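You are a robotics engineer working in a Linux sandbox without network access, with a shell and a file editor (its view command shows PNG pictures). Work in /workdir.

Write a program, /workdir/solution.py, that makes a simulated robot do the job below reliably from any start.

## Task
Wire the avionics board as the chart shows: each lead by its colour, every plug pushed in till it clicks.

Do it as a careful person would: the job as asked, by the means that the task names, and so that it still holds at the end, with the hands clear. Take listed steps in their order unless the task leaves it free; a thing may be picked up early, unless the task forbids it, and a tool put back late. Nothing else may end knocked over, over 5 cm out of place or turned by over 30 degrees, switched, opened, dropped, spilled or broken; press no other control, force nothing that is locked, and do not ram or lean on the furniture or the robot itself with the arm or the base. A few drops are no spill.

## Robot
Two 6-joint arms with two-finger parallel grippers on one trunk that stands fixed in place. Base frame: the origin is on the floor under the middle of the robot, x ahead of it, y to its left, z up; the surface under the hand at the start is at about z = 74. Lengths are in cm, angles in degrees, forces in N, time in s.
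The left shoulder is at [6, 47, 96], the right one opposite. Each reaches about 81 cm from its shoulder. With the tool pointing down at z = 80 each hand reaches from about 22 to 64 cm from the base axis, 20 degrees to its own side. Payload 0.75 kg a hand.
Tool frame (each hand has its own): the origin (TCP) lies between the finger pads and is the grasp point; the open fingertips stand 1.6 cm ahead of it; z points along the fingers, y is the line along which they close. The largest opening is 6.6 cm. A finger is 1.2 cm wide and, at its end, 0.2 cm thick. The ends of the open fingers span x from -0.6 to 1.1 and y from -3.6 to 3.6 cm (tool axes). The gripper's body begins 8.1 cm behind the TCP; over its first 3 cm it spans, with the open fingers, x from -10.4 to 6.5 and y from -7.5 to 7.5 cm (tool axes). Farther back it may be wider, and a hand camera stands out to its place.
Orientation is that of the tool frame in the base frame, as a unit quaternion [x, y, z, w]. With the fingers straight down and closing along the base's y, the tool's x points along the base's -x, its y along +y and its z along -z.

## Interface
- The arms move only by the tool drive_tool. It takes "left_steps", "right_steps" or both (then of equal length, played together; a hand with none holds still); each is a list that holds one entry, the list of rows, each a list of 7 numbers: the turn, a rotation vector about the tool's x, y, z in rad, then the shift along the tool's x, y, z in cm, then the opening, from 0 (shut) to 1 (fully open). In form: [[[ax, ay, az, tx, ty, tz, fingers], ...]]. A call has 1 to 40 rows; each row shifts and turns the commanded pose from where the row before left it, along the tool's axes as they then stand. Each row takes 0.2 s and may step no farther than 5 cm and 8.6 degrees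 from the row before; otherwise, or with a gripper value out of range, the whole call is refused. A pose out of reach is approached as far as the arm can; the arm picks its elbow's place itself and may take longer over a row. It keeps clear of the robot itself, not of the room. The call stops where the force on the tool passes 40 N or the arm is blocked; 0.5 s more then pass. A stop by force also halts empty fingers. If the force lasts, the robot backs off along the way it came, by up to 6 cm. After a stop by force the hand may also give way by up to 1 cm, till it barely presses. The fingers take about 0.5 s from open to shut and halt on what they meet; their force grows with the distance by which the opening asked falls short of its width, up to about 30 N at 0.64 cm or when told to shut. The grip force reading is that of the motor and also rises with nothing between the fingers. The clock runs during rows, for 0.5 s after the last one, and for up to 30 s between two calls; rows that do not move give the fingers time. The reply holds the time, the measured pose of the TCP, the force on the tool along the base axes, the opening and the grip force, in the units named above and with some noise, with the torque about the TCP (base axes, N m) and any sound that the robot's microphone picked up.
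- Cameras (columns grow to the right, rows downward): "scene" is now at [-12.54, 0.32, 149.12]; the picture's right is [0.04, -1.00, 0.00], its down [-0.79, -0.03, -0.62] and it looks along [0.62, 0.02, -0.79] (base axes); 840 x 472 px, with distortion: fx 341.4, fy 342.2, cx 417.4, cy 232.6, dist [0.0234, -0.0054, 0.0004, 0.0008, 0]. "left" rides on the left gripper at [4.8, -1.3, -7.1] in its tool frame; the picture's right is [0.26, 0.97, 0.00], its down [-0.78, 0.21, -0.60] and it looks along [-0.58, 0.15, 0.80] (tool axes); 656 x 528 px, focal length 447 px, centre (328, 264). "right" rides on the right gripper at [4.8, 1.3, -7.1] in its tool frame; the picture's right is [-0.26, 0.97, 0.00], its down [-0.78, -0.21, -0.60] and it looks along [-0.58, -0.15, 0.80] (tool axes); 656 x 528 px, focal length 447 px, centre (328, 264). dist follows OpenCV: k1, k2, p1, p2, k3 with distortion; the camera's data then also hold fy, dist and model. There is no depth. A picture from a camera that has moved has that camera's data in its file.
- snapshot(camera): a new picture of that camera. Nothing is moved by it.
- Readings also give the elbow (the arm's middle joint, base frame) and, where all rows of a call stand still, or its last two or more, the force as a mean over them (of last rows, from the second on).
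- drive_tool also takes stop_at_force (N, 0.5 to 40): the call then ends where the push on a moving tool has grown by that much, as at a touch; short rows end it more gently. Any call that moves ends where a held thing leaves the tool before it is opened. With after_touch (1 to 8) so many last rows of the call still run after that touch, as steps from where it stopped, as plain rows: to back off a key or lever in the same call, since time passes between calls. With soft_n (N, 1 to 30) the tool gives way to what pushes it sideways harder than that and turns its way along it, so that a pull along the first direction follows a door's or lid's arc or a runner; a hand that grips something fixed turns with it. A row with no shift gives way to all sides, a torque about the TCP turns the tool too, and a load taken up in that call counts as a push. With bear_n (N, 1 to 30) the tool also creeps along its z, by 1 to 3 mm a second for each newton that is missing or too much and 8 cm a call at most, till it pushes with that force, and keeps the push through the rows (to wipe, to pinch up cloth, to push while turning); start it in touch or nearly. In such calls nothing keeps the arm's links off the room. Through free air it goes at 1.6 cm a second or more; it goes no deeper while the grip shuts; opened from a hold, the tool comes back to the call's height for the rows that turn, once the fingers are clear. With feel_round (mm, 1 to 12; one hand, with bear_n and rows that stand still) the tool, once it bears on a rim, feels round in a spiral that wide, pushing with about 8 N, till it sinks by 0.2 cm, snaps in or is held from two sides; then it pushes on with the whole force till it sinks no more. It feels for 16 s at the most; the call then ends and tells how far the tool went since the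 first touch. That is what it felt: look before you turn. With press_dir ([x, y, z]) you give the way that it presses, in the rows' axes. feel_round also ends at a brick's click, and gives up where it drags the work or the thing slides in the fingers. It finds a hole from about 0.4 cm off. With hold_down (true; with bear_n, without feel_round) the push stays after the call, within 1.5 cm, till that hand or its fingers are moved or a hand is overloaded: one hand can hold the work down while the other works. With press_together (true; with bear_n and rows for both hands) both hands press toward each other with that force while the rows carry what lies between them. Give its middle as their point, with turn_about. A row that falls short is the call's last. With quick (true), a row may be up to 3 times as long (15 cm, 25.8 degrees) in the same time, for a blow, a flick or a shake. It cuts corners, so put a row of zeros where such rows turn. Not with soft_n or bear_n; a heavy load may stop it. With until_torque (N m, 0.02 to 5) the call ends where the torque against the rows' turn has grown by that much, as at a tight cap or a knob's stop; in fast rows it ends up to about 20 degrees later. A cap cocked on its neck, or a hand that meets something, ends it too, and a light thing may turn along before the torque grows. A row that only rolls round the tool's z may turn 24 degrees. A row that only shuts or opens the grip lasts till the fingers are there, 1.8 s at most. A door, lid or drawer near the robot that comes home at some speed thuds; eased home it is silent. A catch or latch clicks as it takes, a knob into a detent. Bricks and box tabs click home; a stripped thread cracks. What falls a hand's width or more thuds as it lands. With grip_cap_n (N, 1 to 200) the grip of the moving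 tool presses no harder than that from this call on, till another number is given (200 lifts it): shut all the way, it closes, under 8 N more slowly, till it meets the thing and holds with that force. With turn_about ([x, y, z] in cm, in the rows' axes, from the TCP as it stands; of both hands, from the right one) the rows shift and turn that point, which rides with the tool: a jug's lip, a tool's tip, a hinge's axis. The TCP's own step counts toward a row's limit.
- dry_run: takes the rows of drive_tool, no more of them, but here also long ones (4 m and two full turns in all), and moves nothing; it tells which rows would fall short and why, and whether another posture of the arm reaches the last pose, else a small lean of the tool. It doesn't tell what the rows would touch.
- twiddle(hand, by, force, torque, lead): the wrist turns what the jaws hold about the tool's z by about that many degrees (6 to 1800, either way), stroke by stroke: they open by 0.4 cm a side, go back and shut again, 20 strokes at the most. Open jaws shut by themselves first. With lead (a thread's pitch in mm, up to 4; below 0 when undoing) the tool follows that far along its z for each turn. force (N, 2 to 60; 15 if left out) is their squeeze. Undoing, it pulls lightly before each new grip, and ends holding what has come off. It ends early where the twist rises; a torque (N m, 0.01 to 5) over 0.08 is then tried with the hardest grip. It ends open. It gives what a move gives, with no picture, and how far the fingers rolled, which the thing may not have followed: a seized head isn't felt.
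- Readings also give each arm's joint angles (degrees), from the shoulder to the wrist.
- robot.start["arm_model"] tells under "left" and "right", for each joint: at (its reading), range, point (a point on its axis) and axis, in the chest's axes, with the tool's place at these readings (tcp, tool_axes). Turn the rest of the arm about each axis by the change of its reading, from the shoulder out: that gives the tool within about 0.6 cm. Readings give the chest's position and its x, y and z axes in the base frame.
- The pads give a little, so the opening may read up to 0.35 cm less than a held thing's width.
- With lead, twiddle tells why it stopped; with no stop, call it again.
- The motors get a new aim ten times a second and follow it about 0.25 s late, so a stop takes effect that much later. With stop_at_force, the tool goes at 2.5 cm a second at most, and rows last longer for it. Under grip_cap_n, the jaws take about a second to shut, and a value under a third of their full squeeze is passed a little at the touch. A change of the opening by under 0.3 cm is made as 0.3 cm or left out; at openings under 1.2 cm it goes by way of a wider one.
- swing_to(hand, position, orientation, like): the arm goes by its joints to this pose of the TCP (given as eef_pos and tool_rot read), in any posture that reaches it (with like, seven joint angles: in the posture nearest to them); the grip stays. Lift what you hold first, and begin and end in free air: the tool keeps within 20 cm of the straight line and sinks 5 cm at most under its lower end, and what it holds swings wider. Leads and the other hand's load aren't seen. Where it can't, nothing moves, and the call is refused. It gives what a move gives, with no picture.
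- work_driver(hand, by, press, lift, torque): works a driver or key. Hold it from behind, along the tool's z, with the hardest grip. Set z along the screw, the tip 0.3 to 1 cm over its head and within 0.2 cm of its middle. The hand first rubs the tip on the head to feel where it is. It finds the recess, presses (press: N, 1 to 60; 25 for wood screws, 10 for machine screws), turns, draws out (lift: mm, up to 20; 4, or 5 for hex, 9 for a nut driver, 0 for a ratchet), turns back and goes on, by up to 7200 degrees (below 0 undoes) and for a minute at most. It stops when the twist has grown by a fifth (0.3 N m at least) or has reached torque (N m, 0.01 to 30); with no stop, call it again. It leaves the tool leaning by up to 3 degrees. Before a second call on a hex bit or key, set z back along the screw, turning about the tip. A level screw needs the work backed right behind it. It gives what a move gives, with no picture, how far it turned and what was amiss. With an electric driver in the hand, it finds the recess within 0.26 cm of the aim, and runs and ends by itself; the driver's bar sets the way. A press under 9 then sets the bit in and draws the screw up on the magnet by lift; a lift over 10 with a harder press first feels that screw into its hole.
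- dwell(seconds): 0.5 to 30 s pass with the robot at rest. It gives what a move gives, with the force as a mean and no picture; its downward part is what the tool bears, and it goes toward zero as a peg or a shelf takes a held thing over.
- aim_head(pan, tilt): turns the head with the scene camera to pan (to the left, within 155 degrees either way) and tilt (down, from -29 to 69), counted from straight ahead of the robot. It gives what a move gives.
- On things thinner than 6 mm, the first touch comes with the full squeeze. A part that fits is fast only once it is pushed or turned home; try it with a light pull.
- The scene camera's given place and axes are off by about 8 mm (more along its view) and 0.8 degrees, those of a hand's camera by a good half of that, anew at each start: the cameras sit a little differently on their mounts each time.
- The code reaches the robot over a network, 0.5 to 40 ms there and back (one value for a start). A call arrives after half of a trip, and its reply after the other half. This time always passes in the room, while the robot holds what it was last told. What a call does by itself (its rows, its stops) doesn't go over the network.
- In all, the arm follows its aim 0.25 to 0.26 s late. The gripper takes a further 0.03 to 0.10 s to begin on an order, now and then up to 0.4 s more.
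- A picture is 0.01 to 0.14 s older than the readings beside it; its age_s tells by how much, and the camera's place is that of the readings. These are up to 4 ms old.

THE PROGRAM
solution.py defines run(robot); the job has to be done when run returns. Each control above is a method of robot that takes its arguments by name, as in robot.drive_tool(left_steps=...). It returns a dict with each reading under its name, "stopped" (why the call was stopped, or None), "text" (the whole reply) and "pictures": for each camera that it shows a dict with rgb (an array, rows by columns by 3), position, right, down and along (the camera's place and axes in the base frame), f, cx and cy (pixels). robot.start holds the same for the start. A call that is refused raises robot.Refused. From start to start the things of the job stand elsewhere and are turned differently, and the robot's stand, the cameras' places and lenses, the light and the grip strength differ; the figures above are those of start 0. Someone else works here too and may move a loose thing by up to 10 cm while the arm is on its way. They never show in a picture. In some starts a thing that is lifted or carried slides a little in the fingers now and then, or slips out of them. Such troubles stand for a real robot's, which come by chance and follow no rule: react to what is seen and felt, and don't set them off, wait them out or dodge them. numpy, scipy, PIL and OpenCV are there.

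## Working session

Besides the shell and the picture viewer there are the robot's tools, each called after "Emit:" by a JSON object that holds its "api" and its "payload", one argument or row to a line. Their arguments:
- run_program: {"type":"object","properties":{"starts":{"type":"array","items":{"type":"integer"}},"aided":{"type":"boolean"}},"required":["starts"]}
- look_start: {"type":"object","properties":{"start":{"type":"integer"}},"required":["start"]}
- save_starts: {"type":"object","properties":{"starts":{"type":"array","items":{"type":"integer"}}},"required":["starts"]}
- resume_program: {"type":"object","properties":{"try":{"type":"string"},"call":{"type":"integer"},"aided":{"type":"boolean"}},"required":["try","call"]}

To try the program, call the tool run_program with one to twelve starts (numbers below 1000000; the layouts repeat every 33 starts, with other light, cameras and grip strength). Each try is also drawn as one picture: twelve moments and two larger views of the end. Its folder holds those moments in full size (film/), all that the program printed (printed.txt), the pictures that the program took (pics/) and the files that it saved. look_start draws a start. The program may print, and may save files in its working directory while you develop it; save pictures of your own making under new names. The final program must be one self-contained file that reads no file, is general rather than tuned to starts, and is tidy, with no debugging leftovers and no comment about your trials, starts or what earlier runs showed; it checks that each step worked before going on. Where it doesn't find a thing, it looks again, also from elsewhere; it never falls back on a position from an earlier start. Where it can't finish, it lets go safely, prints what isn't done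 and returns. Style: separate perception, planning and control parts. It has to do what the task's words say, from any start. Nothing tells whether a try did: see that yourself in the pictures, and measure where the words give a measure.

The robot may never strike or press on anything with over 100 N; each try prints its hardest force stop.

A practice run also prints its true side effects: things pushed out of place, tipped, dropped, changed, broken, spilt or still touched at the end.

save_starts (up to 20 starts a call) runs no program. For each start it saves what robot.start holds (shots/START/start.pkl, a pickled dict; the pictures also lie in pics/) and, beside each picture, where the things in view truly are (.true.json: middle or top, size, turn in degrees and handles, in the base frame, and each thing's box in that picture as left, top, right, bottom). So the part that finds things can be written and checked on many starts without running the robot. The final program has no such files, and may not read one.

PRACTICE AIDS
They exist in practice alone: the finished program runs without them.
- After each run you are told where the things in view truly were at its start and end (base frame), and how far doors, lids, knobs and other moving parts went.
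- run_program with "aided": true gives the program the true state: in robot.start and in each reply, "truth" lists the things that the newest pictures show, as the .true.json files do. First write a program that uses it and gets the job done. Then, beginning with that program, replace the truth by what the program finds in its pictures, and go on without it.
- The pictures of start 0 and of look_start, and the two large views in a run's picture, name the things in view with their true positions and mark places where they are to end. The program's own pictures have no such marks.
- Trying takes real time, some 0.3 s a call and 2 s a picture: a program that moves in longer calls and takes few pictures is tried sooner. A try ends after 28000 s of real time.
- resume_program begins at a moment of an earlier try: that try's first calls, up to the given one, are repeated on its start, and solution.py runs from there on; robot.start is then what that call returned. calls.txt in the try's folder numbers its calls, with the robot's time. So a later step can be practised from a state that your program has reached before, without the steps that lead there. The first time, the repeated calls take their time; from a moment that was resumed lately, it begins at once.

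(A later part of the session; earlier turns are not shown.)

```bash
cd /workdir && cat src/h_skills.py | tail -n +341
```

```text
        taker, hold = OTHER[holder], self.holds[holder]
        for _ in range(3):
            high, low = self.meeting(holder, wanted)
            if self.hands.tool(holder)[2, 3] < high[2, 3] - 8:
                self.hoist(holder, high)
            self.travel({holder: high}, speed=20, smooth=True)
            foreseen = self.loose_plug(self.hands.tool(holder), hold)
            doubt = spread(0.9, (8, 8, 50)) if self.anchors() else spread((1.3, 1.3, 0.8), (5, 5, 30))
            seen = self.spot_hanging(taker, Sighting(foreseen, doubt), low)
            if not self.lead.plug.round:
                hold.twist += (azimuth_of(seen.pose[:3, 1]) - azimuth_of(foreseen[:3, 1]) + 90) % 180 - 90
            stances = [(cost, new, self.grasp_for(taker, seen, new, low, (0, -20, 20))) for cost, new in wanted]
            best = cheapest((cost + stance.cost, new, stance.tool) for cost, new, stance in stances if stance)
            if best and best[0] < min(map(first, wanted)) + 20:
                return self.take_hanging(taker, seen, *best[1:])
            self.rest(taker)
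        raise Setback("the plug hangs out of reach")

    def grasp_for(self, side, seen, wanted, tool, turns=(0,)):
        """The best stance for taking a hanging plug; a round one from about where this tool pose is."""
        azimuths = azimuth_of(tool[:3, 2]) + np.array(turns)
        straight = upright(seen.middle + UP * MIDDLE[2], azimuth_of(seen.pose[:3, 1]) - 90)
        options = [replace(stance, cost=stance.cost + 0.3 * angle_between(plug[:3, 2], seen.pose[:3, 2])
                           + 0.03 * angle_between(stance.tool[:3, 2], tool[:3, 2]))
                   for plug in (seen.pose, blend(seen.pose, straight, 0.5))
                   for stance in self.hanging_grasps(side, plug, wanted, [self.stance_now(OTHER[side])], azimuths)]
        return best_stance(options)

    def vantage(self, side, middle, azimuth):
        """A tool pose from which a hanging plug shows from above, and against the mat if may be; or None."""
        board, holder, options = self.calibration.board(), self.stance_now(OTHER[side]), []
        for turn, (tilt, distance) in product(range(-60, 61, 20), ((25, 23), (35, 22), (15, 27))):
            tool = self.viewing(side, middle, tool_axes(azimuth + turn, tilt), distance, 14)
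            sight = middle - (tool @ self.calibration.mount(side))[:3, 3]
            ground = [middle + sight * (board[2, 3] - depth - middle[2]) / sight[2] for depth in (-2, 0, 2, 4)]
            bright = sum(floor_depth(board, place) == 0 or not 22 < place[0] < board[0, 3] + 16 for place in ground)
            options.append((self.planner.stance(side, tool, FULL_GAP, [holder]).cost + 2 * bright + 0.04 * abs(turn), tool))
        return (cheapest(options) or (0, None))[1]

    def spot_hanging(self, side, expected, tool):
        """Finds the free end, from the side and from above; a flat plug's turn shows best from above."""
        views = [self.stand_off(tool, 10), self.vantage(side, expected.middle, azimuth_of(tool[:3, 2]))]
        for view in views if self.lead.plug.round else views[::-1]:
            if view is not None:
                self.arms[side].opening = 1.0
                self.travel({side: view})
                seen = self.watch_hanging(side, expected, [spread(2, (16, 16, 30)), spread(2.5, (35, 35, 30))], 0.8, 0.66)
                if seen:
                    return seen
        raise Setback("the hanging plug is not to be seen")

    def watch_hanging(self, side, expected, widenings, tolerance, least):
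        """A sighting of a hanging plug that agrees with the one before, so that it has stopped swinging; or None."""
        last, misses = expected if expected.mark else None, 0
        for pause in (0.5, 1.3, 0.8, 2.2, 1.7, 3.1, 2.5, 3.5):
            self.check_holds()
            seen = find_plug(self.hands.look(side), self.lead, expected, widenings, least)
            if seen and last and np.linalg.norm(seen.middle - last.middle) < tolerance:
                return seen
            last, misses = seen or last, misses + (seen is None)
            if misses == 2:
                return None
            self.hands.wait(pause)
        raise Setback("the hanging plug doesn't come to rest")

    def take_hanging(self, side, seen, wanted, tool):
        """Closes in on a hanging plug, or on its cord, from near this tool pose, and takes it."""
        sink = UP * (CORD_GRIP[2] - PLUG_GRIP[2]) * wanted.by_cord
        self.arms[side].opening = 4 / FULL_GAP
        self.travel({side: shifted(self.stand_off(tool, 9), sink)})
        for distance, tolerance in ((4.5, 0.7), (0, 0.45))[:1 if wanted.by_cord else 2]:
            self.hands.move(side, shifted(self.stand_off(tool, distance), sink), speed=12)
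            expected = Sighting(seen.pose, 4 * seen.covariance + spread(0.3, (2, 2, 6)), seen.mark)
            seen = self.watch_hanging(side, expected, [spread(0.9, (12, 12, 25))], tolerance, 0.6) or expected
            stance = self.grasp_for(side, seen, wanted, tool)
            if not seen.mark or stance is None or angle_between(stance.tool[:3, 2], tool[:3, 2]) > 50:
                raise Setback("the hanging plug is not where it can be taken")
            tool = stance.tool
        self.hands.settle(side, tool, PINCH, 0.2, 3)
        self.close_on(side, Hold(inverse(self.hands.tool(side)) @ tool @ wanted.grip, wanted.by_cord))
        if not wanted.by_cord:
            self.measure_hold(side, self.hands.look(side))

    def release_end(self, side):
        """With the lead in both hands, brings one hand under the other and lets its end hang."""
        keeper, hold = OTHER[side], self.holds[side]
        high, low = self.meeting(keeper, [(0, Hold(grip_pose(CORD_GRIP, SLANT), by_cord=True))])
        end = carry(self.loose_plug(high, self.holds[keeper]), CORD_END)
        low = shifted(low, end - carry(low, hold.cord_end()))
        if self.hands.tool(side)[2, 3] > self.hands.tool(keeper)[2, 3] - 8:
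            level = (high[2, 3] - low[2, 3]) / 2
            self.travel({keeper: shifted(high, [0, 7 * OUTWARD[keeper], -level]), side: shifted(low, [0, 7 * OUTWARD[side], level])})
        self.travel({keeper: high, side: low}, speed=12)
        self.let_go(side)

    # ---- plugging in

    def seatings(self, side, socket, grip, seated):
        """Stances with a plug in this grip home in the socket. It costs if other plugs would hide that from the camera."""
        board, mouth = azimuth_of(self.calibration.board()[:3, 0]), self.calibration.socket(socket)
        if self.lead.plug.round:
            grip = pose(frame_along(grip[:3, 2], [0, 1, 0]), grip[:3, 3])
        gap = Hold(grip).width(self.lead.plug) + 0.5
        for azimuth in range(-100, 101, 10) if self.lead.plug.round else (0, 180):
            stance = self.planner.stance(side, upright(mouth, board + azimuth) @ inverse(grip), gap, seated=seated)
            eye = (stance.tool @ self.calibration.mount(side))[:3, 3] + 2 * UP
            sight = np.column_stack([np.linspace(mouth, eye, 16), np.zeros(16)])
            yield replace(stance, cost=stance.cost + 6 * ramp(gap_between(sight, self.planner.plug_balls(seated)), 0.8, 0))

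    def waiting_places(self, side, holds, working):
        """Costed poses in which a hand keeps its end near while the other works in the given stance."""
        hold, now = holds[side], self.hands.tool(side)[:3, 3]
        others = [working] + [self.planner.stance(working.side, shifted(working.tool, up * UP - back * working.tool[:3, 2]), 2)
                              for up, back in ((7, 0), (1.5, 3.5), (4.5, 8))]
        anchor = carry(working.tool, holds[working.side].cord_end())
        rings = ((12, 8), (9, 11)) if hold.by_cord else ((14, 6), (12, 10))
        for bearing, (radius, height), azimuth in product(range(30, 211, 30), rings, range(-10, 111, 30)):
            place = anchor + radius * heading(bearing * OUTWARD[side]) + height * UP
            stance = self.planner.stance(side, hold.upright_tool(place, -azimuth * OUTWARD[side]), 1.2, others)
            yield stance.cost + 0.05 * np.linalg.norm(place - now), stance.tool

    def go_to_work(self, working, hold, tool):
        """Brings a hand to a pose near its working stance, and the other to rest or, with its end, to a place to wait."""
        side, other = working.side, OTHER[working.side]
        if other not in self.holds:
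            return self.travel({side: tool, other: self.rest_pose(other)}, speed=15)
        places = sorted(self.waiting_places(other, {**self.holds, side: hold}, working), key=first)
        if places[0][0] == np.inf:
            raise Setback("no room for the other hand")
        self.travel({side: tool, other: places[0][1]}, speed=15)

    def plug_in(self, side, socket):
        working = best_stance(self.seatings(side, socket, self.holds[side].grip, self.planner.seated))
        if working is None:
            raise Setback(f"the {side} hand can't get at {socket}")
        self.go_to_work(working, self.holds[side], shifted(working.tool, 7 * UP))
        self.push_home(side, socket, azimuth_of((working.tool @ self.holds[side].grip)[:3, 1]) - 90)
        self.let_go(side)
        self.rest(side)

    def tip_offset(self, side, socket):
        """Where the held plug's tip is, seen from the socket's mouth."""
        return carry(self.hands.tool(side) @ self.holds[side].grip, self.lead.plug.tip) - self.calibration.socket(socket)

    def tool_for_tip(self, side, socket, azimuth, offset):
        """The tool's pose with the held plug upright and its tip at an offset from the socket's mouth."""
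        shoulder = self.calibration.socket(socket) + offset + self.lead.plug.tip
        return upright(shoulder, azimuth) @ inverse(self.holds[side].grip)

    def sight_socket(self, side, socket, picture):
        """Corrects the arm's calibration by a socket's mouth. Tells whether the picture showed it."""
        mouth = find_mouth(picture, self.lead.plug, self.calibration.board() @ pose(None, [*SOCKETS[socket], 0]))
        return mouth is not None and self.calibration.observe(side, self.arms[side].q, picture, [socket], mouth[None], 1) > 0

    def take_aim(self, side, socket, azimuth):
        """Brings the plug just over the socket, and sees where both truly are. Tells whether the socket showed."""
        plug, plug_shown, socket_shown = self.lead.plug, False, False
        for height, aside in ((0.9, 0), (1.6, 1.0), (1.6, -1.0), (5, 0), (9, 0)):
            if plug_shown and (socket_shown or height > 2):
                break
            self.hands.move(side, self.tool_for_tip(side, socket, azimuth, height * UP + aside * heading(azimuth + 90)), speed=10)
            picture = self.hands.look(side)
            plug_shown = plug_shown or self.measure_hold(side, picture, 0.75 if height < 2 else 0.55)
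            socket_shown = socket_shown or (height < 2 and self.sight_socket(side, socket, picture))
        home = self.planner.stance(side, self.tool_for_tip(side, socket, azimuth, 0.3 * UP - plug.tip), plug.width)
        if not plug_shown or home.cost == np.inf:
            self.holds[side].spoilt = True
            raise Setback("the plug has shifted in the fingers")
        if np.linalg.norm(self.tip_offset(side, socket) - 0.9 * UP) > 0.8:
            self.hands.move(side, self.tool_for_tip(side, socket, azimuth, 0.9 * UP), speed=10)
        return socket_shown

    def push_home(self, side, socket, azimuth):
        """From above the socket: pushes the plug in till it clicks."""
        clicks = self.hands.clicks
        for doubt in (1.0, 1.4, 1.8):
            search = MouthSearch(azimuth, doubt * np.array((0.14, 0.08) if self.take_aim(side, socket, azimuth) else (0.2, 0.2)))
            try:
                if self.feel_for_mouth(side, socket, azimuth, search):
                    self.bear_down(side, socket, azimuth, clicks)
            except Setback as setback:
                print(f"{self.lead.colour} lead: {setback}")
            self.hands.relax(side)
            if self.hands.clicks > clicks:
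                self.planner.seated[socket] = self.lead.plug
                return
            self.draw_out(side, socket)
        raise Setback(f"no click from {socket}")

    def feel_for_mouth(self, side, socket, azimuth, search):
        """Sets the pin down where the mouth is likeliest to be, again and again. Tells whether it has sunk in."""
        tip, drift = carry(self.holds[side].grip, self.lead.plug.tip), np.zeros(3)
        for _ in range(6):
            aim = search.best() - drift
            self.hands.settle(side, self.tool_for_tip(side, socket, azimuth, aim + 0.3 * UP), tip, 0.12)
            self.hands.press(side, self.tool_for_tip(side, socket, azimuth, aim - 0.1 * UP), tip, -6 * UP)
            landed = self.tip_offset(side, socket)
            self.hands.press(side, self.tool_for_tip(side, socket, azimuth, landed), tip, -11 * UP)
            pushed = self.tip_offset(side, socket)
            if pushed[2] < np.clip(landed[2] - 0.1, -0.18, -0.05):
                return True
            search.missed(pushed)
            drift += 0.5 * (landed - aim - drift) * [1, 1, 0]
            self.draw_out(side, socket, 0.6)
        return False

    def bear_down(self, side, socket, azimuth, clicks):
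        """With the pin in the socket: pushes harder and harder, easing any push from the side, and rocks a plug that jams."""
        plug, sideways = self.lead.plug, np.zeros(3)
        tip, entry = carry(self.holds[side].grip, plug.tip), self.tip_offset(side, socket) * [1, 1, 0]
        steps = [(12, 0, 0), (15, 0, 0), (20, 0, 0), (20, 0, 0), (22, 2, 0), (22, -2, 0), (22, 0, 2.5), (22, 0, -2.5),
                 (26, 3.5, 0), (26, -3.5, 0), (28, 0, 0)]
        for newtons, lean, nod in steps:
            offset = entry + self.tip_offset(side, socket) * UP
            pivot = pose(None, self.calibration.socket(socket) + offset)
            rock = pose(rotation(np.radians(lean) * heading(azimuth) + np.radians(nod) * heading(azimuth + 90)))
            tool = pivot @ rock @ inverse(pivot) @ self.tool_for_tip(side, socket, azimuth, offset)
            self.hands.press(side, tool, tip, sideways - newtons * UP)
            now, felt = self.tip_offset(side, socket), self.arms[side].wrench[:3] * [1, 1, 0]
            if self.hands.clicks > clicks:
                if now[2] < 0.07 - plug.pin_length or lean or nod:
                    return
            elif np.linalg.norm(now[:2] - entry[:2]) > 0.45 or (nod and now[2] > -0.3):
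                raise Setback(f"the plug doesn't go into {socket}")
            sideways = np.clip(sideways + 0.7 * felt * ramp(np.linalg.norm(felt), 4, 8), -12, 12)

    def draw_out(self, side, socket, height=2.0):
        """Pulls the held plug straight up, rocking it if need be, till its tip is at a height over the socket."""
        start, tip = self.hands.tool(side), carry(self.holds[side].grip, self.lead.plug.tip)
        for newtons, lean in ((5, 0), (10, 0), (15, 0), (18, 2), (18, -2), (22, 0), (26, 3), (26, -3), (32, 0)):
            if self.tip_offset(side, socket)[2] < -0.1:
                rock = pose(rotation(np.radians(lean) * np.cross(self.holds[side].grip[:3, 2], [0, 1, 0])))
                tool = shifted(start, (self.hands.tool(side) - start)[:3, 3] * UP) @ pose(None, tip) @ rock @ pose(None, -tip)
                self.hands.press(side, tool, tip, newtons * UP)
        self.hands.relax(side)
        self.check_holds()
        if self.tip_offset(side, socket)[2] < -0.1:
            raise Setback(f"the plug is stuck in {socket}")
        self.hands.move(side, shifted(self.hands.tool(side), max(0.2, height - self.tip_offset(side, socket)[2]) * UP), speed=8)

    def unplug(self, socket, hold, working):
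        """Takes a seated plug in the given stance and pulls it out."""
        side, plug = working.side, self.lead.plug
        self.arms[side].opening = (hold.width(plug) + 1) / FULL_GAP
        self.go_to_work(working, hold, self.drawn_back(working.tool, 1.3))
        self.hands.move(side, self.drawn_back(working.tool, 0.6), speed=10)
        seen = find_plug(self.hands.look(side), self.lead, Sighting(working.tool @ hold.grip, spread(0.2, 1.5)))
        if seen is None:
            raise Setback(f"the plug in {socket} is not to be seen")
        tool = shifted(working.tool, seen.middle - carry(working.tool @ hold.grip, MIDDLE))
        self.hands.settle(side, tool, PINCH, 0.12)
        self.close_on(side, Hold(inverse(self.hands.tool(side)) @ tool @ hold.grip))
        try:
            self.draw_out(side, socket)
        except Setback:
            if side in self.holds:
                self.hands.relax(side)
                self.let_go(side)
            raise
        del self.planner.seated[socket]
        self.hands.move(side, shifted(self.hands.tool(side), 4 * UP), speed=10)
        self.measure_hold(side, self.hands.look(side))

    # ---- looking the work over, and giving up

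    def open_holes(self, side):
        """The sockets that show empty from above though a plug has clicked in them."""
        board = self.calibration.board()[:3, 3]
        stance = best_stance(
            self.planner.stance(side, self.viewing(side, board + [0, 5 * OUTWARD[side], 0], tool_axes(-turn * OUTWARD[side], tilt), 30, 12), FULL_GAP)
            for turn in (0, 20, 40) for tilt in (-10, 5))
        if stance is None:
            return []
        self.arms[side].opening = 1.0
        self.travel({side: stance.tool})
        picture, empty = self.hands.look(side), []
        self.rest(side)
        spots = picture.on_level(dark_spots(picture), board[2])
        for lead, name in ((lead, name) for lead in CHART for name in lead.sockets if name in self.planner.seated):
            mouth = self.calibration.socket(name)
            if (np.linalg.norm(spots - mouth, axis=1) < 0.5).any() and shows_bare(picture, self.calibration.board(), name):
                if find_plug(picture, lead, Sighting(upright(mouth, 0), spread(0.3, 2))) is None:
                    empty.append(name)
        return empty

    def laying_ways(self, side):
        """Costed ways to put a held end down: the tool's poses, from above to the last."""
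        hold, board, anchors = self.holds[side], self.calibration.board(), self.anchors()
        if anchors:
            places = [(anchors[0] + 11 * heading(bearing), bearing) for bearing in range(0, 360, 30)]
        else:
            places = [(np.array([x, board[1, 3] + aside * OUTWARD[side], 0]), 180) for x in (30, 35) for aside in (27, 33, 39)]
        for (place, bearing), turn, height in product(places, range(-150, 181, 30), (0.8, 2, 5)):
            floor_z = board[2, 3] - floor_depth(board, place)
            last = self.level_tool(lying_pose((*place[:2], floor_z + height), heading(bearing + turn), hold.across), hold.grip, floor_z)
            raised = pose(tool_axes(azimuth_of(last[:3, 1]) - 90, 10), last[:3, 3] + [17, 0, 20])
            way = [shifted(last, 5 * UP), last] if anchors else [shifted(raised, 9 * UP), raised, last]
            cost = self.planner.stance(side, last, 3).cost + 3 * last[2, 3] + abs(turn) / 15
            if cost < np.inf:
                yield cost + self.planner.stance(side, way[0], 3).cost / 2, way

    def lay_down(self):
        """Lays the lead out on the mat, away from its edge; or, with one end seated, lowers the other. Then lets go."""
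        if len(self.holds) == 2:
            self.release_end(min(SIDES, key=lambda side: self.hands.tool(side)[2, 3]))
        for side in list(self.holds):
            self.rest(OTHER[side])
            best = cheapest(self.laying_ways(side))
            if best:
                self.travel({side: best[1][0]}, speed=15, smooth=True)
                for tool in best[1][1:]:
                    self.hands.move(side, tool, speed=8)
            self.let_go(side)
```

```bash
cd /workdir && cat src/i_job.py src/g_control.py
```

```text
# =============================================================================
# The job
# =============================================================================

@dataclass
class Plan:
    """Which hand plugs into which socket first, and how each hand has to hold the lead for that."""
    cost: float
    side: str
    socket: str
    holds: dict


@dataclass
class Pick:
    """A hand that can take a lying plug, and the lead that lies across its cord, if any."""
    cost: float
    side: str
    sighting: Sighting
    cover: Lead


class Job(Skills):
    """Decides each next step from what is in the hands and in the sockets."""
    NEW_GRIP_COST, TAKE_OVER_COST, SWAP_COST, FAIR_GRASP_COST = 25, 12, 2, 30
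    MOST_STEPS, MOST_SETBACKS = 40, 10
    # Places to look for a lead, nearest first: x, and the distance aside from the board's middle.
    LOOKOUTS = (((39, 27), (39, 40)), ((27, 22), (27, 42), (54, 27), (54, 44)), ((28, 6), (42, 8), (40, 54)))

    def __init__(self, robot):
        super().__init__(robot)
        self.surveys, self.failed_grasps, self.stalls = {}, [], 0
        self.failures = dict.fromkeys(CHART, 0)

    def open_sockets(self):
        return [name for name in self.lead.sockets if name not in self.planner.seated]

    # ---- choosing

    def new_holds(self, by_cord=False):
        if by_cord:
            return [Hold(grip_pose(CORD_GRIP, CORD_SLANT), by_cord)]
        return [Hold(grip_pose(PLUG_GRIP, SLANT, across)) for across in ([False] if self.lead.plug.round else [False, True])]

    def possible_holds(self, side, new):
        """Costed holds: the new ones that the hand could take, and the one of their kind that it has."""
        present = self.holds.get(side)
        kept = [(0, present)] if present and present.by_cord == new[0].by_cord and not present.spoilt else []
        return kept + [(self.NEW_GRIP_COST * bool(present), hold) for hold in new]

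    def fitting_holds(self, side, socket, seated):
        """The new holds with which a hand can get at a socket, each with its cost."""
        options = [self.easiest_seating(side, socket, [(0, new)], seated)[:2] for new in self.new_holds()]
        return [option for option in options if option[0] < np.inf]

    def easiest_seating(self, side, socket, holds, seated):
        """The cheapest of the costed holds for a socket: cost, hold and stance."""
        options = ((cost + stance.cost, hold, stance) for cost, hold in holds for stance in self.seatings(side, socket, hold.grip, seated))
        return cheapest(options) or (np.inf, None, None)

    def plan(self):
        options = []
        lower = min(SIDES, key=lambda side: self.hands.tool(side)[2, 3] if side in self.holds else 0)
        for (socket, second), side in product(permutations(self.lead.sockets), SIDES):
            other, then = OTHER[side], {**self.planner.seated, socket: self.lead.plug}
            cost, hold, stance = self.easiest_seating(side, socket, self.possible_holds(side, self.new_holds()), self.planner.seated)
            if stance is None:
                continue
            cost += self.SWAP_COST * (side != lower)
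            shared = self.easiest_seating(other, second, self.possible_holds(other, self.new_holds()), then)[:2]
            again = self.fitting_holds(side, second, then) if shared[0] > self.TAKE_OVER_COST else []
            alone = [(self.TAKE_OVER_COST + more + extra, cord)
                     for more, _ in again for extra, cord in self.possible_holds(other, self.new_holds(by_cord=True))]
            options += [(cost + more, stance, socket, {side: hold, other: helping}) for more, helping in (shared, *alone)]
        best = Plan(np.inf, None, None, None)
        for cost, stance, socket, holds in sorted(options, key=first):
            if cost < best.cost:
                cost += min(waiting for waiting, _ in self.waiting_places(OTHER[stance.side], holds, stance))
                if cost < best.cost:
                    best = Plan(cost, stance.side, socket, holds)
        if best.cost == np.inf:
            raise Setback("the hands can't get at the sockets")
        return best

    def lying_options(self, picture):
        for sighting in lying_plugs(picture, self.lead, self.calibration.board()):
            run, cover = follow_cord(picture, self.lead, sighting)
            failures = sum(np.linalg.norm(place - sighting.middle) < 2 for place in self.failed_grasps)
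            doubt = 40 * ramp(sighting.mark, 0.9, 0.6) + 8 * clutter(picture, self.lead, sighting) + 12 * failures
            doubt += 6 * ramp(run, 20, 5) if cover else 25 * ramp(run, 6, 3)
            for side in SIDES:
                cost = doubt + min(grasp[0] for grasp in self.table_grasps(side, sighting))
                yield Pick(cost, side, sighting, cover if sighting.mark > 0.85 else None)

    def search(self):
        """The ways to pick the lead up, cheapest first. It looks farther afield only while none is fair."""
        picks = []
        for places in self.LOOKOUTS:
            for lookout in product(SIDES, places):
                if lookout not in self.surveys:
                    self.surveys[lookout] = self.survey(lookout[0], *lookout[1])
                if self.surveys[lookout] is not None:
                    picks += self.lying_options(self.surveys[lookout])
            picks.sort(key=lambda pick: pick.cost)
            if picks and picks[0].cost < self.FAIR_GRASP_COST:
                break
        return picks

    def goes_first(self, cover):
        """A lead with round plugs rolls far when one is drawn from under it, so it is taken before that one."""
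        return cover.plug.round and not self.failures[cover] and not any(name in self.planner.seated for name in cover.sockets)

    def fetch(self, passed=()):
        """Finds the lead, or turns to one that lies across it, and takes the plug that is easiest to get at."""
        picks = self.search()
        for pick in picks:
            if pick.cover and pick.cover not in passed and self.goes_first(pick.cover):
                passed, self.lead = (*passed, self.lead), pick.cover
                return self.fetch(passed)
        if not picks or picks[0].cost == np.inf:
            raise Setback("the lead lies out of reach" if picks else "the lead is not to be seen")
        self.surveys = {lookout: picture for lookout, picture in self.surveys.items() if lookout[0] != picks[0].side}
        self.failed_grasps.append(picks[0].sighting.middle)
        self.take_from_table(picks[0].side, picks[0].sighting)

    # ---- doing

    def start_afresh(self):
        """Pulls out the end that is seated, to have the whole lead in hand again."""
        socket = next(name for name in self.lead.sockets if name in self.planner.seated)
        others = {name: plug for name, plug in self.planner.seated.items() if name != socket}
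        best = cheapest(self.easiest_seating(side, socket, [(0, new) for new in self.new_holds()], others)
                        for side in SIDES if side not in self.holds)
        if best is None:
            return self.lay_down() if self.holds else self.give_up()
        self.unplug(socket, *best[1:])

    @staticmethod
    def give_up():
        raise Setback("the hands can't get at the sockets")

    def finish_second_end(self, socket):
        """With one end seated. A hand that has only the cord passes the plug under its fingers to the other."""
        for side, hold in self.holds.items():
            if hold.by_cord and OTHER[side] in self.holds:
                self.let_go(side)
                return self.rest(side)
        for side, hold in self.holds.items():
            if self.stalls < 3 and hold.by_cord:
                wanted = self.fitting_holds(OTHER[side], socket, self.planner.seated)
                if wanted:
                    return self.pass_loose_plug(side, wanted)
            elif self.stalls < 3 and not hold.spoilt and self.easiest_seating(side, socket, [(0, hold)], self.planner.seated)[1]:
                return self.plug_in(side, socket)
        self.start_afresh()

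    def next_step(self):
        self.check_holds()
        sockets = self.open_sockets()
        if len(sockets) == 1:
            return self.finish_second_end(sockets[0])
        if not self.holds:
            return self.fetch()
        plan = self.plan()
        if len(self.holds) == 1:
            holder = next(iter(self.holds))
            return self.lay_down() if self.stalls > 3 else self.pass_loose_plug(holder, [(0, plan.holds[OTHER[holder]])])
        for side in reversed(list(self.holds)):
            if plan.holds[side] is not self.holds[side] or (self.stalls > 2 and side == plan.side):
                return self.release_end(side)
        self.plug_in(plan.side, plan.socket)

    def recover(self):
        """Takes the push off, and gets the empty hands out of the way."""
        self.surveys.clear()
        for side in SIDES:
            self.hands.relax(side)
        self.forget_lost_holds()
        for side in SIDES:
            if side not in self.holds:
                self.hands.set_gap(side, max(self.arms[side].gap, 2))
                if self.hands.tool(side)[2, 3] < self.rest_pose(side)[2, 3] - 3:
                    self.back_off(side)
                self.rest(side)

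    def wire(self, lead):
        """Plugs in both ends of a lead, or of one that has to go before it."""
        self.lead, self.failed_grasps = lead, []
        self.stalls, setbacks, shaken = 0, 0, False
        for _ in range(self.MOST_STEPS):
            self.planner.whim = min(6, 2 * self.stalls)
            try:
                if shaken:
                    shaken = False
                    self.recover()
                if not self.open_sockets() or setbacks > self.MOST_SETBACKS:
                    break
                self.next_step()
                self.stalls = 0
            except Setback as setback:
                print(f"{self.lead.colour} lead: {setback}")
                self.stalls, setbacks, shaken = self.stalls + 1, setbacks + 1, True
        self.empty_hands()
        self.failures[self.lead] += bool(self.open_sockets())

    def empty_hands(self):
        self.planner.whim = 0
        try:
            self.lay_down()
        except Setback:
            for side in self.holds:
                self.hands.set_gap(side, 3)
            self.holds.clear()

    def unfinished(self):
        return [lead for lead in CHART if any(name not in self.planner.seated for name in lead.sockets)]

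    def look_over(self):
        """Clears the hands away, and forgets the plugs that turn out to be no longer in their sockets."""
        try:
            self.recover()
            for side in SIDES:
                for name in self.open_holes(side):
                    del self.planner.seated[name]
        except Setback as setback:
            print(f"Looking the board over: {setback}")

    def wire_all(self):
        """Takes the leads in their order. One that is heard to come out is put right at once, one that fails at the end."""
        for _ in range(2 * len(CHART)):
            leads, pops = [lead for lead in self.unfinished() if self.failures[lead] < 2], self.hands.pops
            if not leads:
                return
            self.wire(min(leads, key=self.failures.get))
            if self.hands.pops > pops or len(leads) == 1:
                self.look_over()


def run(robot):
    job = Job(robot)
    for _ in range(3):
        try:
            job.get_ready()
            break
        except Setback as setback:
            print(f"Getting ready: {setback}")
    else:
        print("Not done: no lead is plugged in.")
        return
    job.wire_all()
    for lead in job.unfinished():
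        print(f"Not done: the {lead.colour} lead.")

# =============================================================================
# Control: the arms and the cameras
# =============================================================================

TOUCH = 5.0


class Setback(Exception):
    """A step didn't work out; the job takes stock and tries again."""


class Arm:
    """One arm's readings, and the lag by which friction and load keep each joint behind its command."""
    LAG_BACK = np.radians([-0.14, -1.1, -0.33, -0.25, -0.27, -0.13])
    LAG_FORTH = np.radians([0.21, 0.45, 0.33, 0.22, 0.26, 0.26])
    GIVE = np.radians(1 / np.array([6.0, 4.6, 5.5, 1.25, 2.9, 0.25]))

    def __init__(self, side, start):
        self.side = side
        self.chain = Chain(start["arm_model"][side], pose(np.transpose(start["chest axes"]), start["chest position"]))
        self.q = self.commanded = None
        self.driven, self.pressing = np.zeros(6), False
        self.read(start)
        self.opening = 0.0 if self.gap < 2 else min(1.0, self.gap / FULL_GAP)

    def read(self, reply):
        """Takes new readings. In free air they also correct what is believed of the command, which isn't read."""
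        self.reported = pose(Rotation.from_quat(reply[self.side + "_tool_rot"]).as_matrix(), reply[self.side + "_eef_pos"])
        before, self.q = self.q, self.chain.solve(self.reported, np.radians(reply[self.side + "_joint angles"])[self.chain.moving])
        self.gap = reply[self.side + "_finger_gap"]
        self.wrench = np.r_[reply[self.side + "_ft_force"], reply[self.side + "_ft_torque"]]
        if self.commanded is None:
            self.commanded, self.pressing = self.q, False
        elif not self.pressing:
            lag, moved = self.commanded - self.q, np.degrees(abs(self.q - before))
            usual = np.where(self.driven > 0, self.LAG_FORTH, self.LAG_BACK)
            lag += abs(self.driven) * np.interp(moved, (1, 5), (0.6, 1)) * (usual - lag)
            self.commanded = self.q + np.clip(lag, self.LAG_BACK - np.radians(0.4), self.LAG_FORTH + np.radians(0.4))
        self.driven = np.zeros(6)

    def rows_through(self, commands):
        last, rows = self.chain.forward(self.commanded), []
        for command in commands:
            twist = twist_between(last, self.chain.forward(command))
            twist *= min(1.0, 4.9 / max(1e-6, np.linalg.norm(twist[:3])), 0.148 / max(1e-6, np.linalg.norm(twist[3:])))
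            rows.append([*map(float, twist[3:]), *map(float, twist[:3]), self.opening])
            last = nudged(last, twist)
        self.commanded = self.chain.solve(last, commands[-1])
        return rows

    def free_rows(self, path):
        """Rows that take the joints through a path in free air, each joint led by its lag."""
        reached, lag, commands = self.q, self.commanded - self.q, []
        for q in path:
            moves = abs(q - reached) > np.radians(0.08)
            self.driven = np.where(moves, np.sign(q - reached), self.driven)
            lag = np.where(moves, np.where(q > reached, self.LAG_FORTH, self.LAG_BACK), lag)
            reached = np.where(moves, q, reached)
            commands.append(reached + lag)
        return self.rows_through(commands)

    def pressing_rows(self, q, point, force, direction, count):
        """Rows that make a point of the tool press with a force, and with no other, as it moves on in a direction from q."""
        T, J = self.chain.jacobian(q)
        load = self.GIVE * (J.T @ np.r_[force, np.cross(T[:3, :3] @ point, force)]) / 100
        turns = np.linalg.solve(J, np.r_[unit(direction), 0, 0, 0])
        friction = np.interp(np.degrees(turns), (-0.2, 0.2), (0, 1))
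        command = q + load + self.LAG_BACK + friction * (self.LAG_FORTH - self.LAG_BACK)
        self.pressing = True
        return self.rows_through(np.linspace(self.commanded, command, count + 1)[1:])

    def relaxing_rows(self, count):
        """Rows that take the push off where the tool now is."""
        return self.rows_through(np.linspace(self.commanded, self.q + (self.LAG_BACK + self.LAG_FORTH) / 2, count + 1)[1:])


class Hands:
    """Moves both hands in true coordinates and takes pictures."""

    def __init__(self, robot):
        self.robot = robot
        self.arms = {side: Arm(side, robot.start) for side in SIDES}
        self.given_mounts = {side: inverse(arm.reported) @ Picture(robot.start["pictures"][side]).pose for side, arm in self.arms.items()}
        self.calibration = Calibration({side: arm.chain for side, arm in self.arms.items()}, self.given_mounts)
        self.gains = {side: np.ones(3) for side in SIDES}
        self.clicks = self.pops = 0

    def snapshot(self, camera):
        return self.robot.snapshot(camera=camera)["pictures"][camera]

    def look(self, side):
        """A hand camera's picture. Its given place also tells how far the arm has crept since the last readings."""
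        picture, arm = Picture(self.snapshot(side), self.gains[side]), self.arms[side]
        arm.q = arm.chain.solve(picture.pose @ inverse(self.given_mounts[side]), arm.q)
        picture.pose = self.calibration.camera(side, arm.q)
        hide_fingers(picture, self.calibration.mount(side), arm.gap)
        return picture

    def tool(self, side):
        return self.calibration.tool(side, self.arms[side].q)

    def absorb(self, reply):
        for arm in self.arms.values():
            arm.read(reply)
        self.clicks += "snap" in str(reply.get("heard"))
        self.pops += "pop" in str(reply.get("heard"))
        return reply

    def drive(self, rows):
        """Plays each hand's rows. A stop makes the measured pose the commanded one."""
        try:
            reply = self.robot.drive_tool(**{side + "_steps": [steps] for side, steps in rows.items()})
        except self.robot.Refused as refusal:
            for side in rows:
                self.arms[side].commanded = self.arms[side].q
            raise Setback(f"a move was refused: {refusal}")
        if reply["stopped"]:
            for side in rows:
                self.arms[side].commanded = None
        return self.absorb(reply)

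    def wait(self, seconds):
        self.absorb(self.robot.dwell(seconds=seconds))

    def set_gap(self, side, gap):
        self.arms[side].opening = float(np.clip(gap / FULL_GAP, 0, 1))
        self.drive({side: [[0.0] * 6 + [self.arms[side].opening]]})

    def readings_for(self, side, tool):
        chain = self.arms[side].chain
        q = chain.posture(tool)
        return self.calibration.readings_for(side, tool, self.arms[side].q if q is None else q)

    def sweep(self, ends, lift=0.0, speed=20.0, smooth=False):
        """Takes the hands to these readings in one go, at a speed in cm a second."""
        count = 1
        for side, end in ends.items():
            arm = self.arms[side]
            path = [arm.q] + arm.chain.between(arm.q, end, np.linspace(0, 1, 9)[1:], lift)
            tools = [arm.chain.forward(q) for q in path]
            twists = np.array([twist_between(a, b) for a, b in zip(tools, tools[1:])])
            pace = max(np.linalg.norm(twists[:, :3], axis=1).max() / (0.2 * speed),
                       np.degrees(np.linalg.norm(twists[:, 3:], axis=1).max()) / 7.5,
                       np.degrees(abs(np.diff(path, axis=0)).max()) / 12)
            count = max(count, int(np.ceil(8 * pace * (1.5 if smooth else 1))))
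        shares = np.linspace(0, 1, count + 1)[1:]
        if smooth:
            shares = shares ** 2 * (3 - 2 * shares)
        paths = {side: self.arms[side].chain.between(self.arms[side].q, end, shares, lift) for side, end in ends.items()}
        for done in range(0, count, 40):
            reply = self.drive({side: self.arms[side].free_rows(path[done:done + 40]) for side, path in paths.items()})
            if reply["stopped"]:
                raise Setback("a move was stopped: " + reply["stopped"])

    def move(self, side, tool, **options):
        self.sweep({side: self.readings_for(side, tool)}, **options)

    def settle(self, side, tool, point, tolerance=0.15, tries=4):
        """Corrects until a point that rides with the tool is where the pose puts it."""
        for _ in range(tries):
            if np.linalg.norm(carry(self.tool(side), point) - carry(tool, point)) < tolerance:
                break
            self.move(side, tool)

    def press(self, side, tool, point, force, slide=(0, 0, 0)):
        """Pushes down (or pulls up) at a point of the tool, with the tool at a true pose that it may have to slide to."""
        direction = 0.15 * np.sign(force[2]) * UP + slide
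        reply = self.drive({side: self.arms[side].pressing_rows(self.readings_for(side, tool), point, force, direction, 3)})
        if reply["stopped"]:
            raise Setback("a push was stopped: " + reply["stopped"])

    def relax(self, side):
        arm = self.arms[side]
        if arm.pressing:
            self.drive({side: arm.relaxing_rows(3)})
            arm.pressing = False
```

```bash
cd /workdir && cat src/f_planning.py; cat rep.sh sh.sh
```

```text
# =============================================================================
# Planning: where the hands may be, and how they get there
# =============================================================================

PINCH = np.array([0.2, 0, 0.9])
PLUG_GRIP = np.array([0, 0, -1.5])
CORD_GRIP = CORD_END - [0, 0, 2.5]
SLANT, CORD_SLANT = 50, 75
TIP_BALLS, FINGER_BALLS = 12, 32
CORD_ARCH = 1.5


def grip_pose(point, slant, across=False):
    """A plug's pose in the tool's frame, pinched at a point, with its pin slanting from the fingers towards the camera."""
    axes = rotation([0, np.radians(slant), 0]) @ rotation([0, 0, np.pi / 2 * across])
    return pose(axes, PINCH) @ pose(None, -point)


def upright(place, azimuth):
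    """Pose of a plug that points down, with its width across the azimuth."""
    return pose(tool_axes(azimuth, 0), place)


def hanging_from(cord_end, direction, length):
    """Where the middle of a plug comes to rest on a length of cord that leaves its hold in a direction."""
    bend = angle_between(direction, -UP) / 180
    aside = unit(direction * [1, 1, 0]) * 4.1 * bend ** 2
    return cord_end + aside - UP * (length - 4.2 * bend ** 2 + MIDDLE[2] - CORD_END[2])


@dataclass
class Stance:
    """A hand's true pose with the arm's joint angles, the balls that it fills, and how awkward it is."""
    side: str
    tool: np.ndarray
    q: np.ndarray
    balls: np.ndarray
    cost: float


def cheapest(options, key=first):
    """The option of the least cost, or None if none is possible."""
    best = min(options, key=key, default=None)
    return None if best is None or key(best) == np.inf else best


def best_stance(stances):
    return cheapest(stances, lambda stance: stance.cost)


def gap_between(balls, others):
    if not len(balls) or not len(others):
        return np.inf
    apart = np.linalg.norm(balls[:, None, :3] - others[None, :, :3], axis=2)
    return (apart - balls[:, 3:] - others[:, 3]).min()


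def hand_gap(balls, others):
    """Clearance between two hands. Finger and finger are granted more, since they have to meet at a plug."""
    return min(gap_between(balls[:FINGER_BALLS], others[:FINGER_BALLS]) + 1.3,
               gap_between(balls[FINGER_BALLS:], others), gap_between(balls[:FINGER_BALLS], others[FINGER_BALLS:]))


def crowding(gap, least, plenty):
    """Cost of a clearance: none from plenty on, and endless under the least."""
    lack = max(0.0, (plenty - gap) / (plenty - least))
    return np.inf if lack > 1 else 10 * lack ** 2 + 20 * lack ** 10


class MouthSearch:
    """Where a socket's mouth may lie beside the aim, along the camera's line of sight and across it."""
    CATCH, HEIGHT_PER_DEPTH = 0.13, -0.6

    def __init__(self, azimuth, doubt):
        self.axes = np.array([heading(azimuth), heading(azimuth + 90)])
        self.places = np.array(list(product(np.linspace(-0.6, 0.6, 25), repeat=2)))
        self.odds, self.touched = (1 + np.sum((self.places / doubt) ** 2, 1) / 5) ** -3.5, False

    def caught(self, places):
        """The chance that a pin set down at each of these places slips into a mouth at each place."""
        return np.exp(-(np.linalg.norm(places[..., None, :] - self.places, axis=-1) / self.CATCH) ** 3)

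    def best(self):
        return self.places[np.argmax(self.caught(self.places) @ self.odds)] @ self.axes

    def missed(self, offset):
        """Takes in where the pin came to stand. A top that is higher than it looked is also nearer to the camera."""
        self.odds *= 1 - 0.85 * self.caught(self.axes @ offset)
        if not self.touched:
            self.odds *= 0.2 + np.exp(-((offset[2] - self.HEIGHT_PER_DEPTH * self.places[:, 0]) / 0.1) ** 2)
        self.touched = True


class Planner:
    """Knows what stands in the room, and rates poses and ways of the hands.

    Up to whim is added to each cost at random, so that a step that has failed is next tried in another way.
    """
    STAND = ((-20, 0, 70), (40, 70, 15))

    def __init__(self, calibration, wall_y):
        self.calibration, self.chains, self.wall_y = calibration, calibration.chains, wall_y
        self.seated = {}
        self.whim, self.dice = 0.0, np.random.default_rng(0)
        depth = SOCKET_HEIGHT / 2
        modules = [((*middle, -depth), (*size, depth)) for middle, size, _ in MODULES]
        others = [((0, 0, -SOCKET_HEIGHT), (*PLATE_HALF, SOCKET_HEIGHT - PLATE_DEPTH)),
                  ((10.3, 0, 0), (1.2, PLATE_HALF[1], 4.2)), ((29, 0, 0), (10, 24, 30)), ((0, 0, -SOCKET_HEIGHT - 50), (200, 200, 50))]
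        self.boxes = np.array(modules + others)

    @property
    def table_z(self):
        return self.calibration.board()[2, 3] - SOCKET_HEIGHT

    def free_sockets(self):
        return [name for name in SOCKETS if name not in self.seated]

    def plug_balls(self, seated):
        """The plugs in these sockets with the first bit of their cords."""
        return np.array([(*self.calibration.socket(name) + height * UP, radius) for name, plug in seated.items()
                         for height, radius in ((0.9, plug.width / 2), (2.0, plug.width / 2), (3.1, 0.35), (4.0, 0.1))]).reshape(-1, 4)

    def room_gap(self, balls):
        """Least clearance between the balls and what is fixed in the room."""
        def to_boxes(points, boxes):
            beyond = np.abs(points[:, None] - boxes[:, 0]) - boxes[:, 1]
            return (np.linalg.norm(np.maximum(beyond, 0), axis=2) + np.minimum(beyond.max(2), 0)).min(1)

        on_board = to_boxes(carry(inverse(self.calibration.board()), balls[:, :3]), self.boxes)
        nearest = np.minimum.reduce([on_board, to_boxes(balls[:, :3], np.array([self.STAND])), balls[:, 1] - self.wall_y - 1.5])
        return (nearest - balls[:, 3]).min()

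    def balls(self, side, tool, q, gap):
        local = gripper_balls(side, gap)
        points = self.chains[side].links(q)[1]
        forearm = [(*points[4] + share * (points[2] - points[4]), 3.5) for share in (0.17, 0.34, 0.5, 0.75, 1)]
        return np.vstack([np.column_stack([carry(tool, local[:, :3]), local[:, 3]]), forearm])

    @staticmethod
    def strain(q):
        """Cost of a posture that nears a joint's stop, the straight elbow or the straight wrist."""
        _, shoulder, elbow, twist, bend, roll = np.degrees(q)
        return (crowding(shoulder, -28, -10) + crowding(-shoulder, -65, -56) + crowding(elbow, 30, 52)
                + crowding(-elbow, -165, -145) + crowding(-abs(twist), -160, -110) + crowding(bend, 12, 28)
                + crowding(-bend, -120, -108) + crowding(-abs(roll), -167, -145))

    def stance(self, side, tool, gap, others=(), seated=None):
        """Rates a hand's pose among the room, the seated plugs and other stances; the fingertips may touch the room.

        A hand that points back to its own side costs more, for it winds the cord round its fingers on the way there.
        """
        q = self.chains[side].posture(tool)
        cost = np.inf if q is None else self.strain(q)
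        if cost == np.inf:
            return Stance(side, tool, q, np.zeros((0, 4)), cost)
        balls = self.balls(side, tool, q, gap)
        cost += crowding(self.room_gap(balls[TIP_BALLS:]), 0.1, 1.5)
        cost += crowding(gap_between(balls, self.plug_balls(self.seated if seated is None else seated)), -0.4, 1.2)
        cost += max((crowding(hand_gap(balls, other.balls), 1.5, 5) for other in others), default=0)
        cost += 25 * ramp(tool[1, 2] * OUTWARD[side], 0.45, 0.75)
        return Stance(side, tool, q, balls, cost + self.whim * self.dice.random())

    def route(self, starts, goals, gaps, tether, detours):
        """Legs that take the hands from their readings to the goals' with room to spare, or None.

        A leg is a goal for each hand that moves and the height of its arch. tether(tools) tells by how much
        the lead in hand would be overstretched. The detours are readings to go by if no direct way is free.
        """
        plugs = np.vstack([self.plug_balls(self.seated) + [0, 0, rise, 0] for rise in (0, CORD_ARCH)])

        def room(postures):
            tools = {side: self.calibration.tool(side, postures[side]) for side in SIDES}
            balls = {side: self.balls(side, tools[side], postures[side], gaps[side]) for side in SIDES}
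            fixed = min(min(self.room_gap(balls[side]), gap_between(balls[side], plugs)) for side in goals)
            return np.array([fixed, gap_between(*balls.values()), -tether(tools)])

        def shortfall(postures, legs, bearable):
            postures, worst = dict(postures), 0.0
            for ends, lift in legs:
                shares = np.linspace(0, 1, 16)[1:]
                paths = {side: self.chains[side].between(postures[side], ends[side], shares, lift) for side in ends}
                for k in range(len(shares)):
                    postures.update({side: path[k] for side, path in paths.items()})
                    worst = max(worst, (wanted - room(postures)).max())
                    if worst >= bearable:
                        return worst
            return worst

        def direct(postures, ends, bearable):
            orders = [[ends]] + [[{side: ends[side]} for side in order] for order in permutations(ends) if len(ends) > 1]
            best = (bearable, None)
            for lift, order in product((0, 4, 8, 14), orders):
                legs = [(part, lift) for part in order]
                best = min(best, (shortfall(postures, legs, best[0]), legs), key=first)
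                if best[0] <= 0:
                    break
            return best

        wanted = np.minimum.reduce([[2.5, 3.0, 0.0], room(starts), room({**starts, **goals})]) - 0.3
        best = direct(starts, goals, 1.2)
        for via in detours:
            if best[0] < 0.5:
                break
            there = direct(starts, via, best[0])
            onward = direct({**starts, **via}, goals, best[0]) if there[1] else there
            if onward[1]:
                best = (max(there[0], onward[0]), there[1] + onward[1])
        return best[1]
#!/bin/bash
# rep.sh RUN: setbacks and results of each start
for d in runs/$1_start*; do echo "== ${d#runs/} ok: $(grep -c 'RESULT.*True' $d/dbg.txt) $(grep 'RESULT.*False' $d/dbg.txt | awk '{print $4}' | tr '\n' ' ')"; grep -E "!!|Error|thud|leant" $d/dbg.txt | sed 's/  */ /g; s/ c[0-9]* / /; s/!! //; s/ lead:/:/; s/a move was stopped: stopped in row/stop/; s/(the readings.*//; s/; the commanded.*//' | cut -c1-${2:-100}; done
#!/bin/bash
# sh.sh RUN START t0 t1 : log lines between two sim times
awk -v a=$3 -v b=$4 '$1>=a&&$1<=b' runs/$1_start$2/dbg.txt | grep -v '>> stops so far' | sed 's/  */ /g; s/ | stops so far.*//; s/\[ /[/g; s/ \]/]/g' | cut -c1-${5:-150}
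```

```bash
cd /workdir && for s in 15 22 26; do echo "=== $s"; ls runs/018_start$s | head; tail -n 14 runs/018_start$s/dbg.txt | sed 's/  */ /g' | cut -c1-170; tail -n 3 runs/018_start$s/calls.txt | cut -c1-200; tail -n 5 runs/018_start$s/printed.txt; done
```

```text
=== 15
calls.txt
dbg.txt
film
film.png
pics
printed.txt
solution.py
 591 c388 pic 101 mark 1.00 at [44.92 -8.96 91.91] moved [-0.16 0.31 0.24] tilt 3 roll -1
 594 c390 closed left 0.06 grip [0.26 0.01 0.78] slant 75 az -81 
 594 c390 PLAN purple
 594 c390 plan 14.3 right TILT SENSOR {'right': 'plug', 'left': 'cord'}
 594 c390 PLUG_IN purple right TILT SENSOR
 599 c393 pic 102 mark 0.87 at [ 41.04 -18.47 80.18] moved [ 0.15 -0.01 -0.01] tilt 2 roll 0
 599 c393 hold right True [-0.08 -0.01 1.33] slant 49 gap 1.59
 599 c393 pic 102 right sockets 1 shift [-0.01 0.03 -0.02]
 602 c395 settled 2 [ 0.05 -0.08 0.01] az 1 q [ 56. 28. 122. -94. 41. 140.]
 603 c396 press [-0. -0. -6.] tip [ 0.2 -0.1 -0.26] F [-0. -1. 7.] gap 1.59
 604 c397 press [ -0. -0. -11.] tip [ 0.21 -0.06 -0.5 ] F [-2. -1. 12.] gap 1.57
 606 c398 >> heard: snap
 606 c398 press [ 0. 0. -12.] tip [ 0.16 -0.08 -0.91] F [1. 2. 9.] gap 1.57
 613 c403 PASS_LOOSE_PLUG purple left
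404 615.6 s drive_tool
405 619.5 s drive_tool
406 619.5 s snapshot
=== 22
calls.txt
dbg.txt
film
film.png
pics
printed.txt
solution.py
 582 c403 closed left 0.04 grip [ 0.16 -0. 0.79] slant 75 az -81 
 582 c403 PLAN purple
 582 c403 plan 14.6 right SENSOR {'right': 'plug', 'left': 'cord'}
 582 c403 PLUG_IN purple right SENSOR
 587 c406 pic 100 mark 0.88 at [ 46.68 -13.42 80.2 ] moved [-0.04 -0.01 0.01] tilt 2 roll -0
 587 c406 hold right True [-0. -0.01 1.34] slant 52 gap 1.6
 587 c406 pic 100 right sockets 1 shift [0. 0. 0.]
 588 c407 settled 1 [-0. -0.05 -0.01] az 0 q [ 54. 36. 105. -89. 41. 126.]
 589 c408 press [-0. -0. -6.] tip [ 0.04 -0.04 -0.29] F [-2. -2. 9.] gap 1.6
 590 c409 press [ -0. -0. -11.] tip [ 0.03 -0.04 -0.52] F [-1. -2. 13.] gap 1.6
 591 c410 >> heard: snap
 591 c410 press [ 0. 0. -12.] tip [ 0.04 -0.03 -0.87] F [ 2. 2. 10.] gap 1.6
 599 c415 PASS_LOOSE_PLUG purple left
 604 c418 pic 101 mark 0.85 at [46.33 -7.74 87.07] moved [ 0.18 0.87 -0.15] tilt 4 roll -59
418 604.1 s snapshot
419 606.8 s dwell
420 606.8 s snapshot
=== 26
calls.txt
dbg.txt
film
film.png
pics
printed.txt
solution.py
 520 c345 LAY_DOWN blue
 520 c345 RESULT blue True
 520 c346 pic 82 scene
 520 c346 pic 54 lying ([52.8, 16.1], 5, np.float64(0.98), 0.0) ([25.8, 13.6], -175, np.float64(0.87), 0.0)
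 532 c350 TAKE_FROM_TABLE white left
 537 c352 pic 85 mark 1.00 at [25.57 13.59 74.2 ] moved [-0.27 -0.02 -0.25] tilt 89 roll 1 err [-0.33 0.69 -0.3 ] 90
 538 c354 pic 86 mark 0.97 at [25.51 13.59 74.28] moved [-0.06 -0. 0.07] tilt 90 roll -1 err [-0.39 0.69 -0.22] 90
 541 c357 closed left 1.6 grip [-0.15 0.01 1.28] slant 50 az -175 
 543 c359 pic 87 mark 0.78 at [25.47 13.66 80.02] moved [-0. 0.01 0.06] tilt 89 roll -1 err [-0.43 0.66 -0.18] 91
 543 c359 hold left True [-0.1 0.01 1.23] slant 48 gap 1.6
 543 c359 PLAN white
 543 c359 plan 1.4 right RECEIVER {'right': 'across', 'left': 'plug'}
 543 c359 PASS_LOOSE_PLUG white left
 558 c363 pic 88 mark 0.95 at [39.63 0.26 92.19] moved [ 0.42 -0.38 -0.24] tilt 2 roll -19 err [ 0.03 0.96 -0.21] 2
363 558.7 s snapshot
364 564.0 s dwell
365 564.9 s snapshot
```

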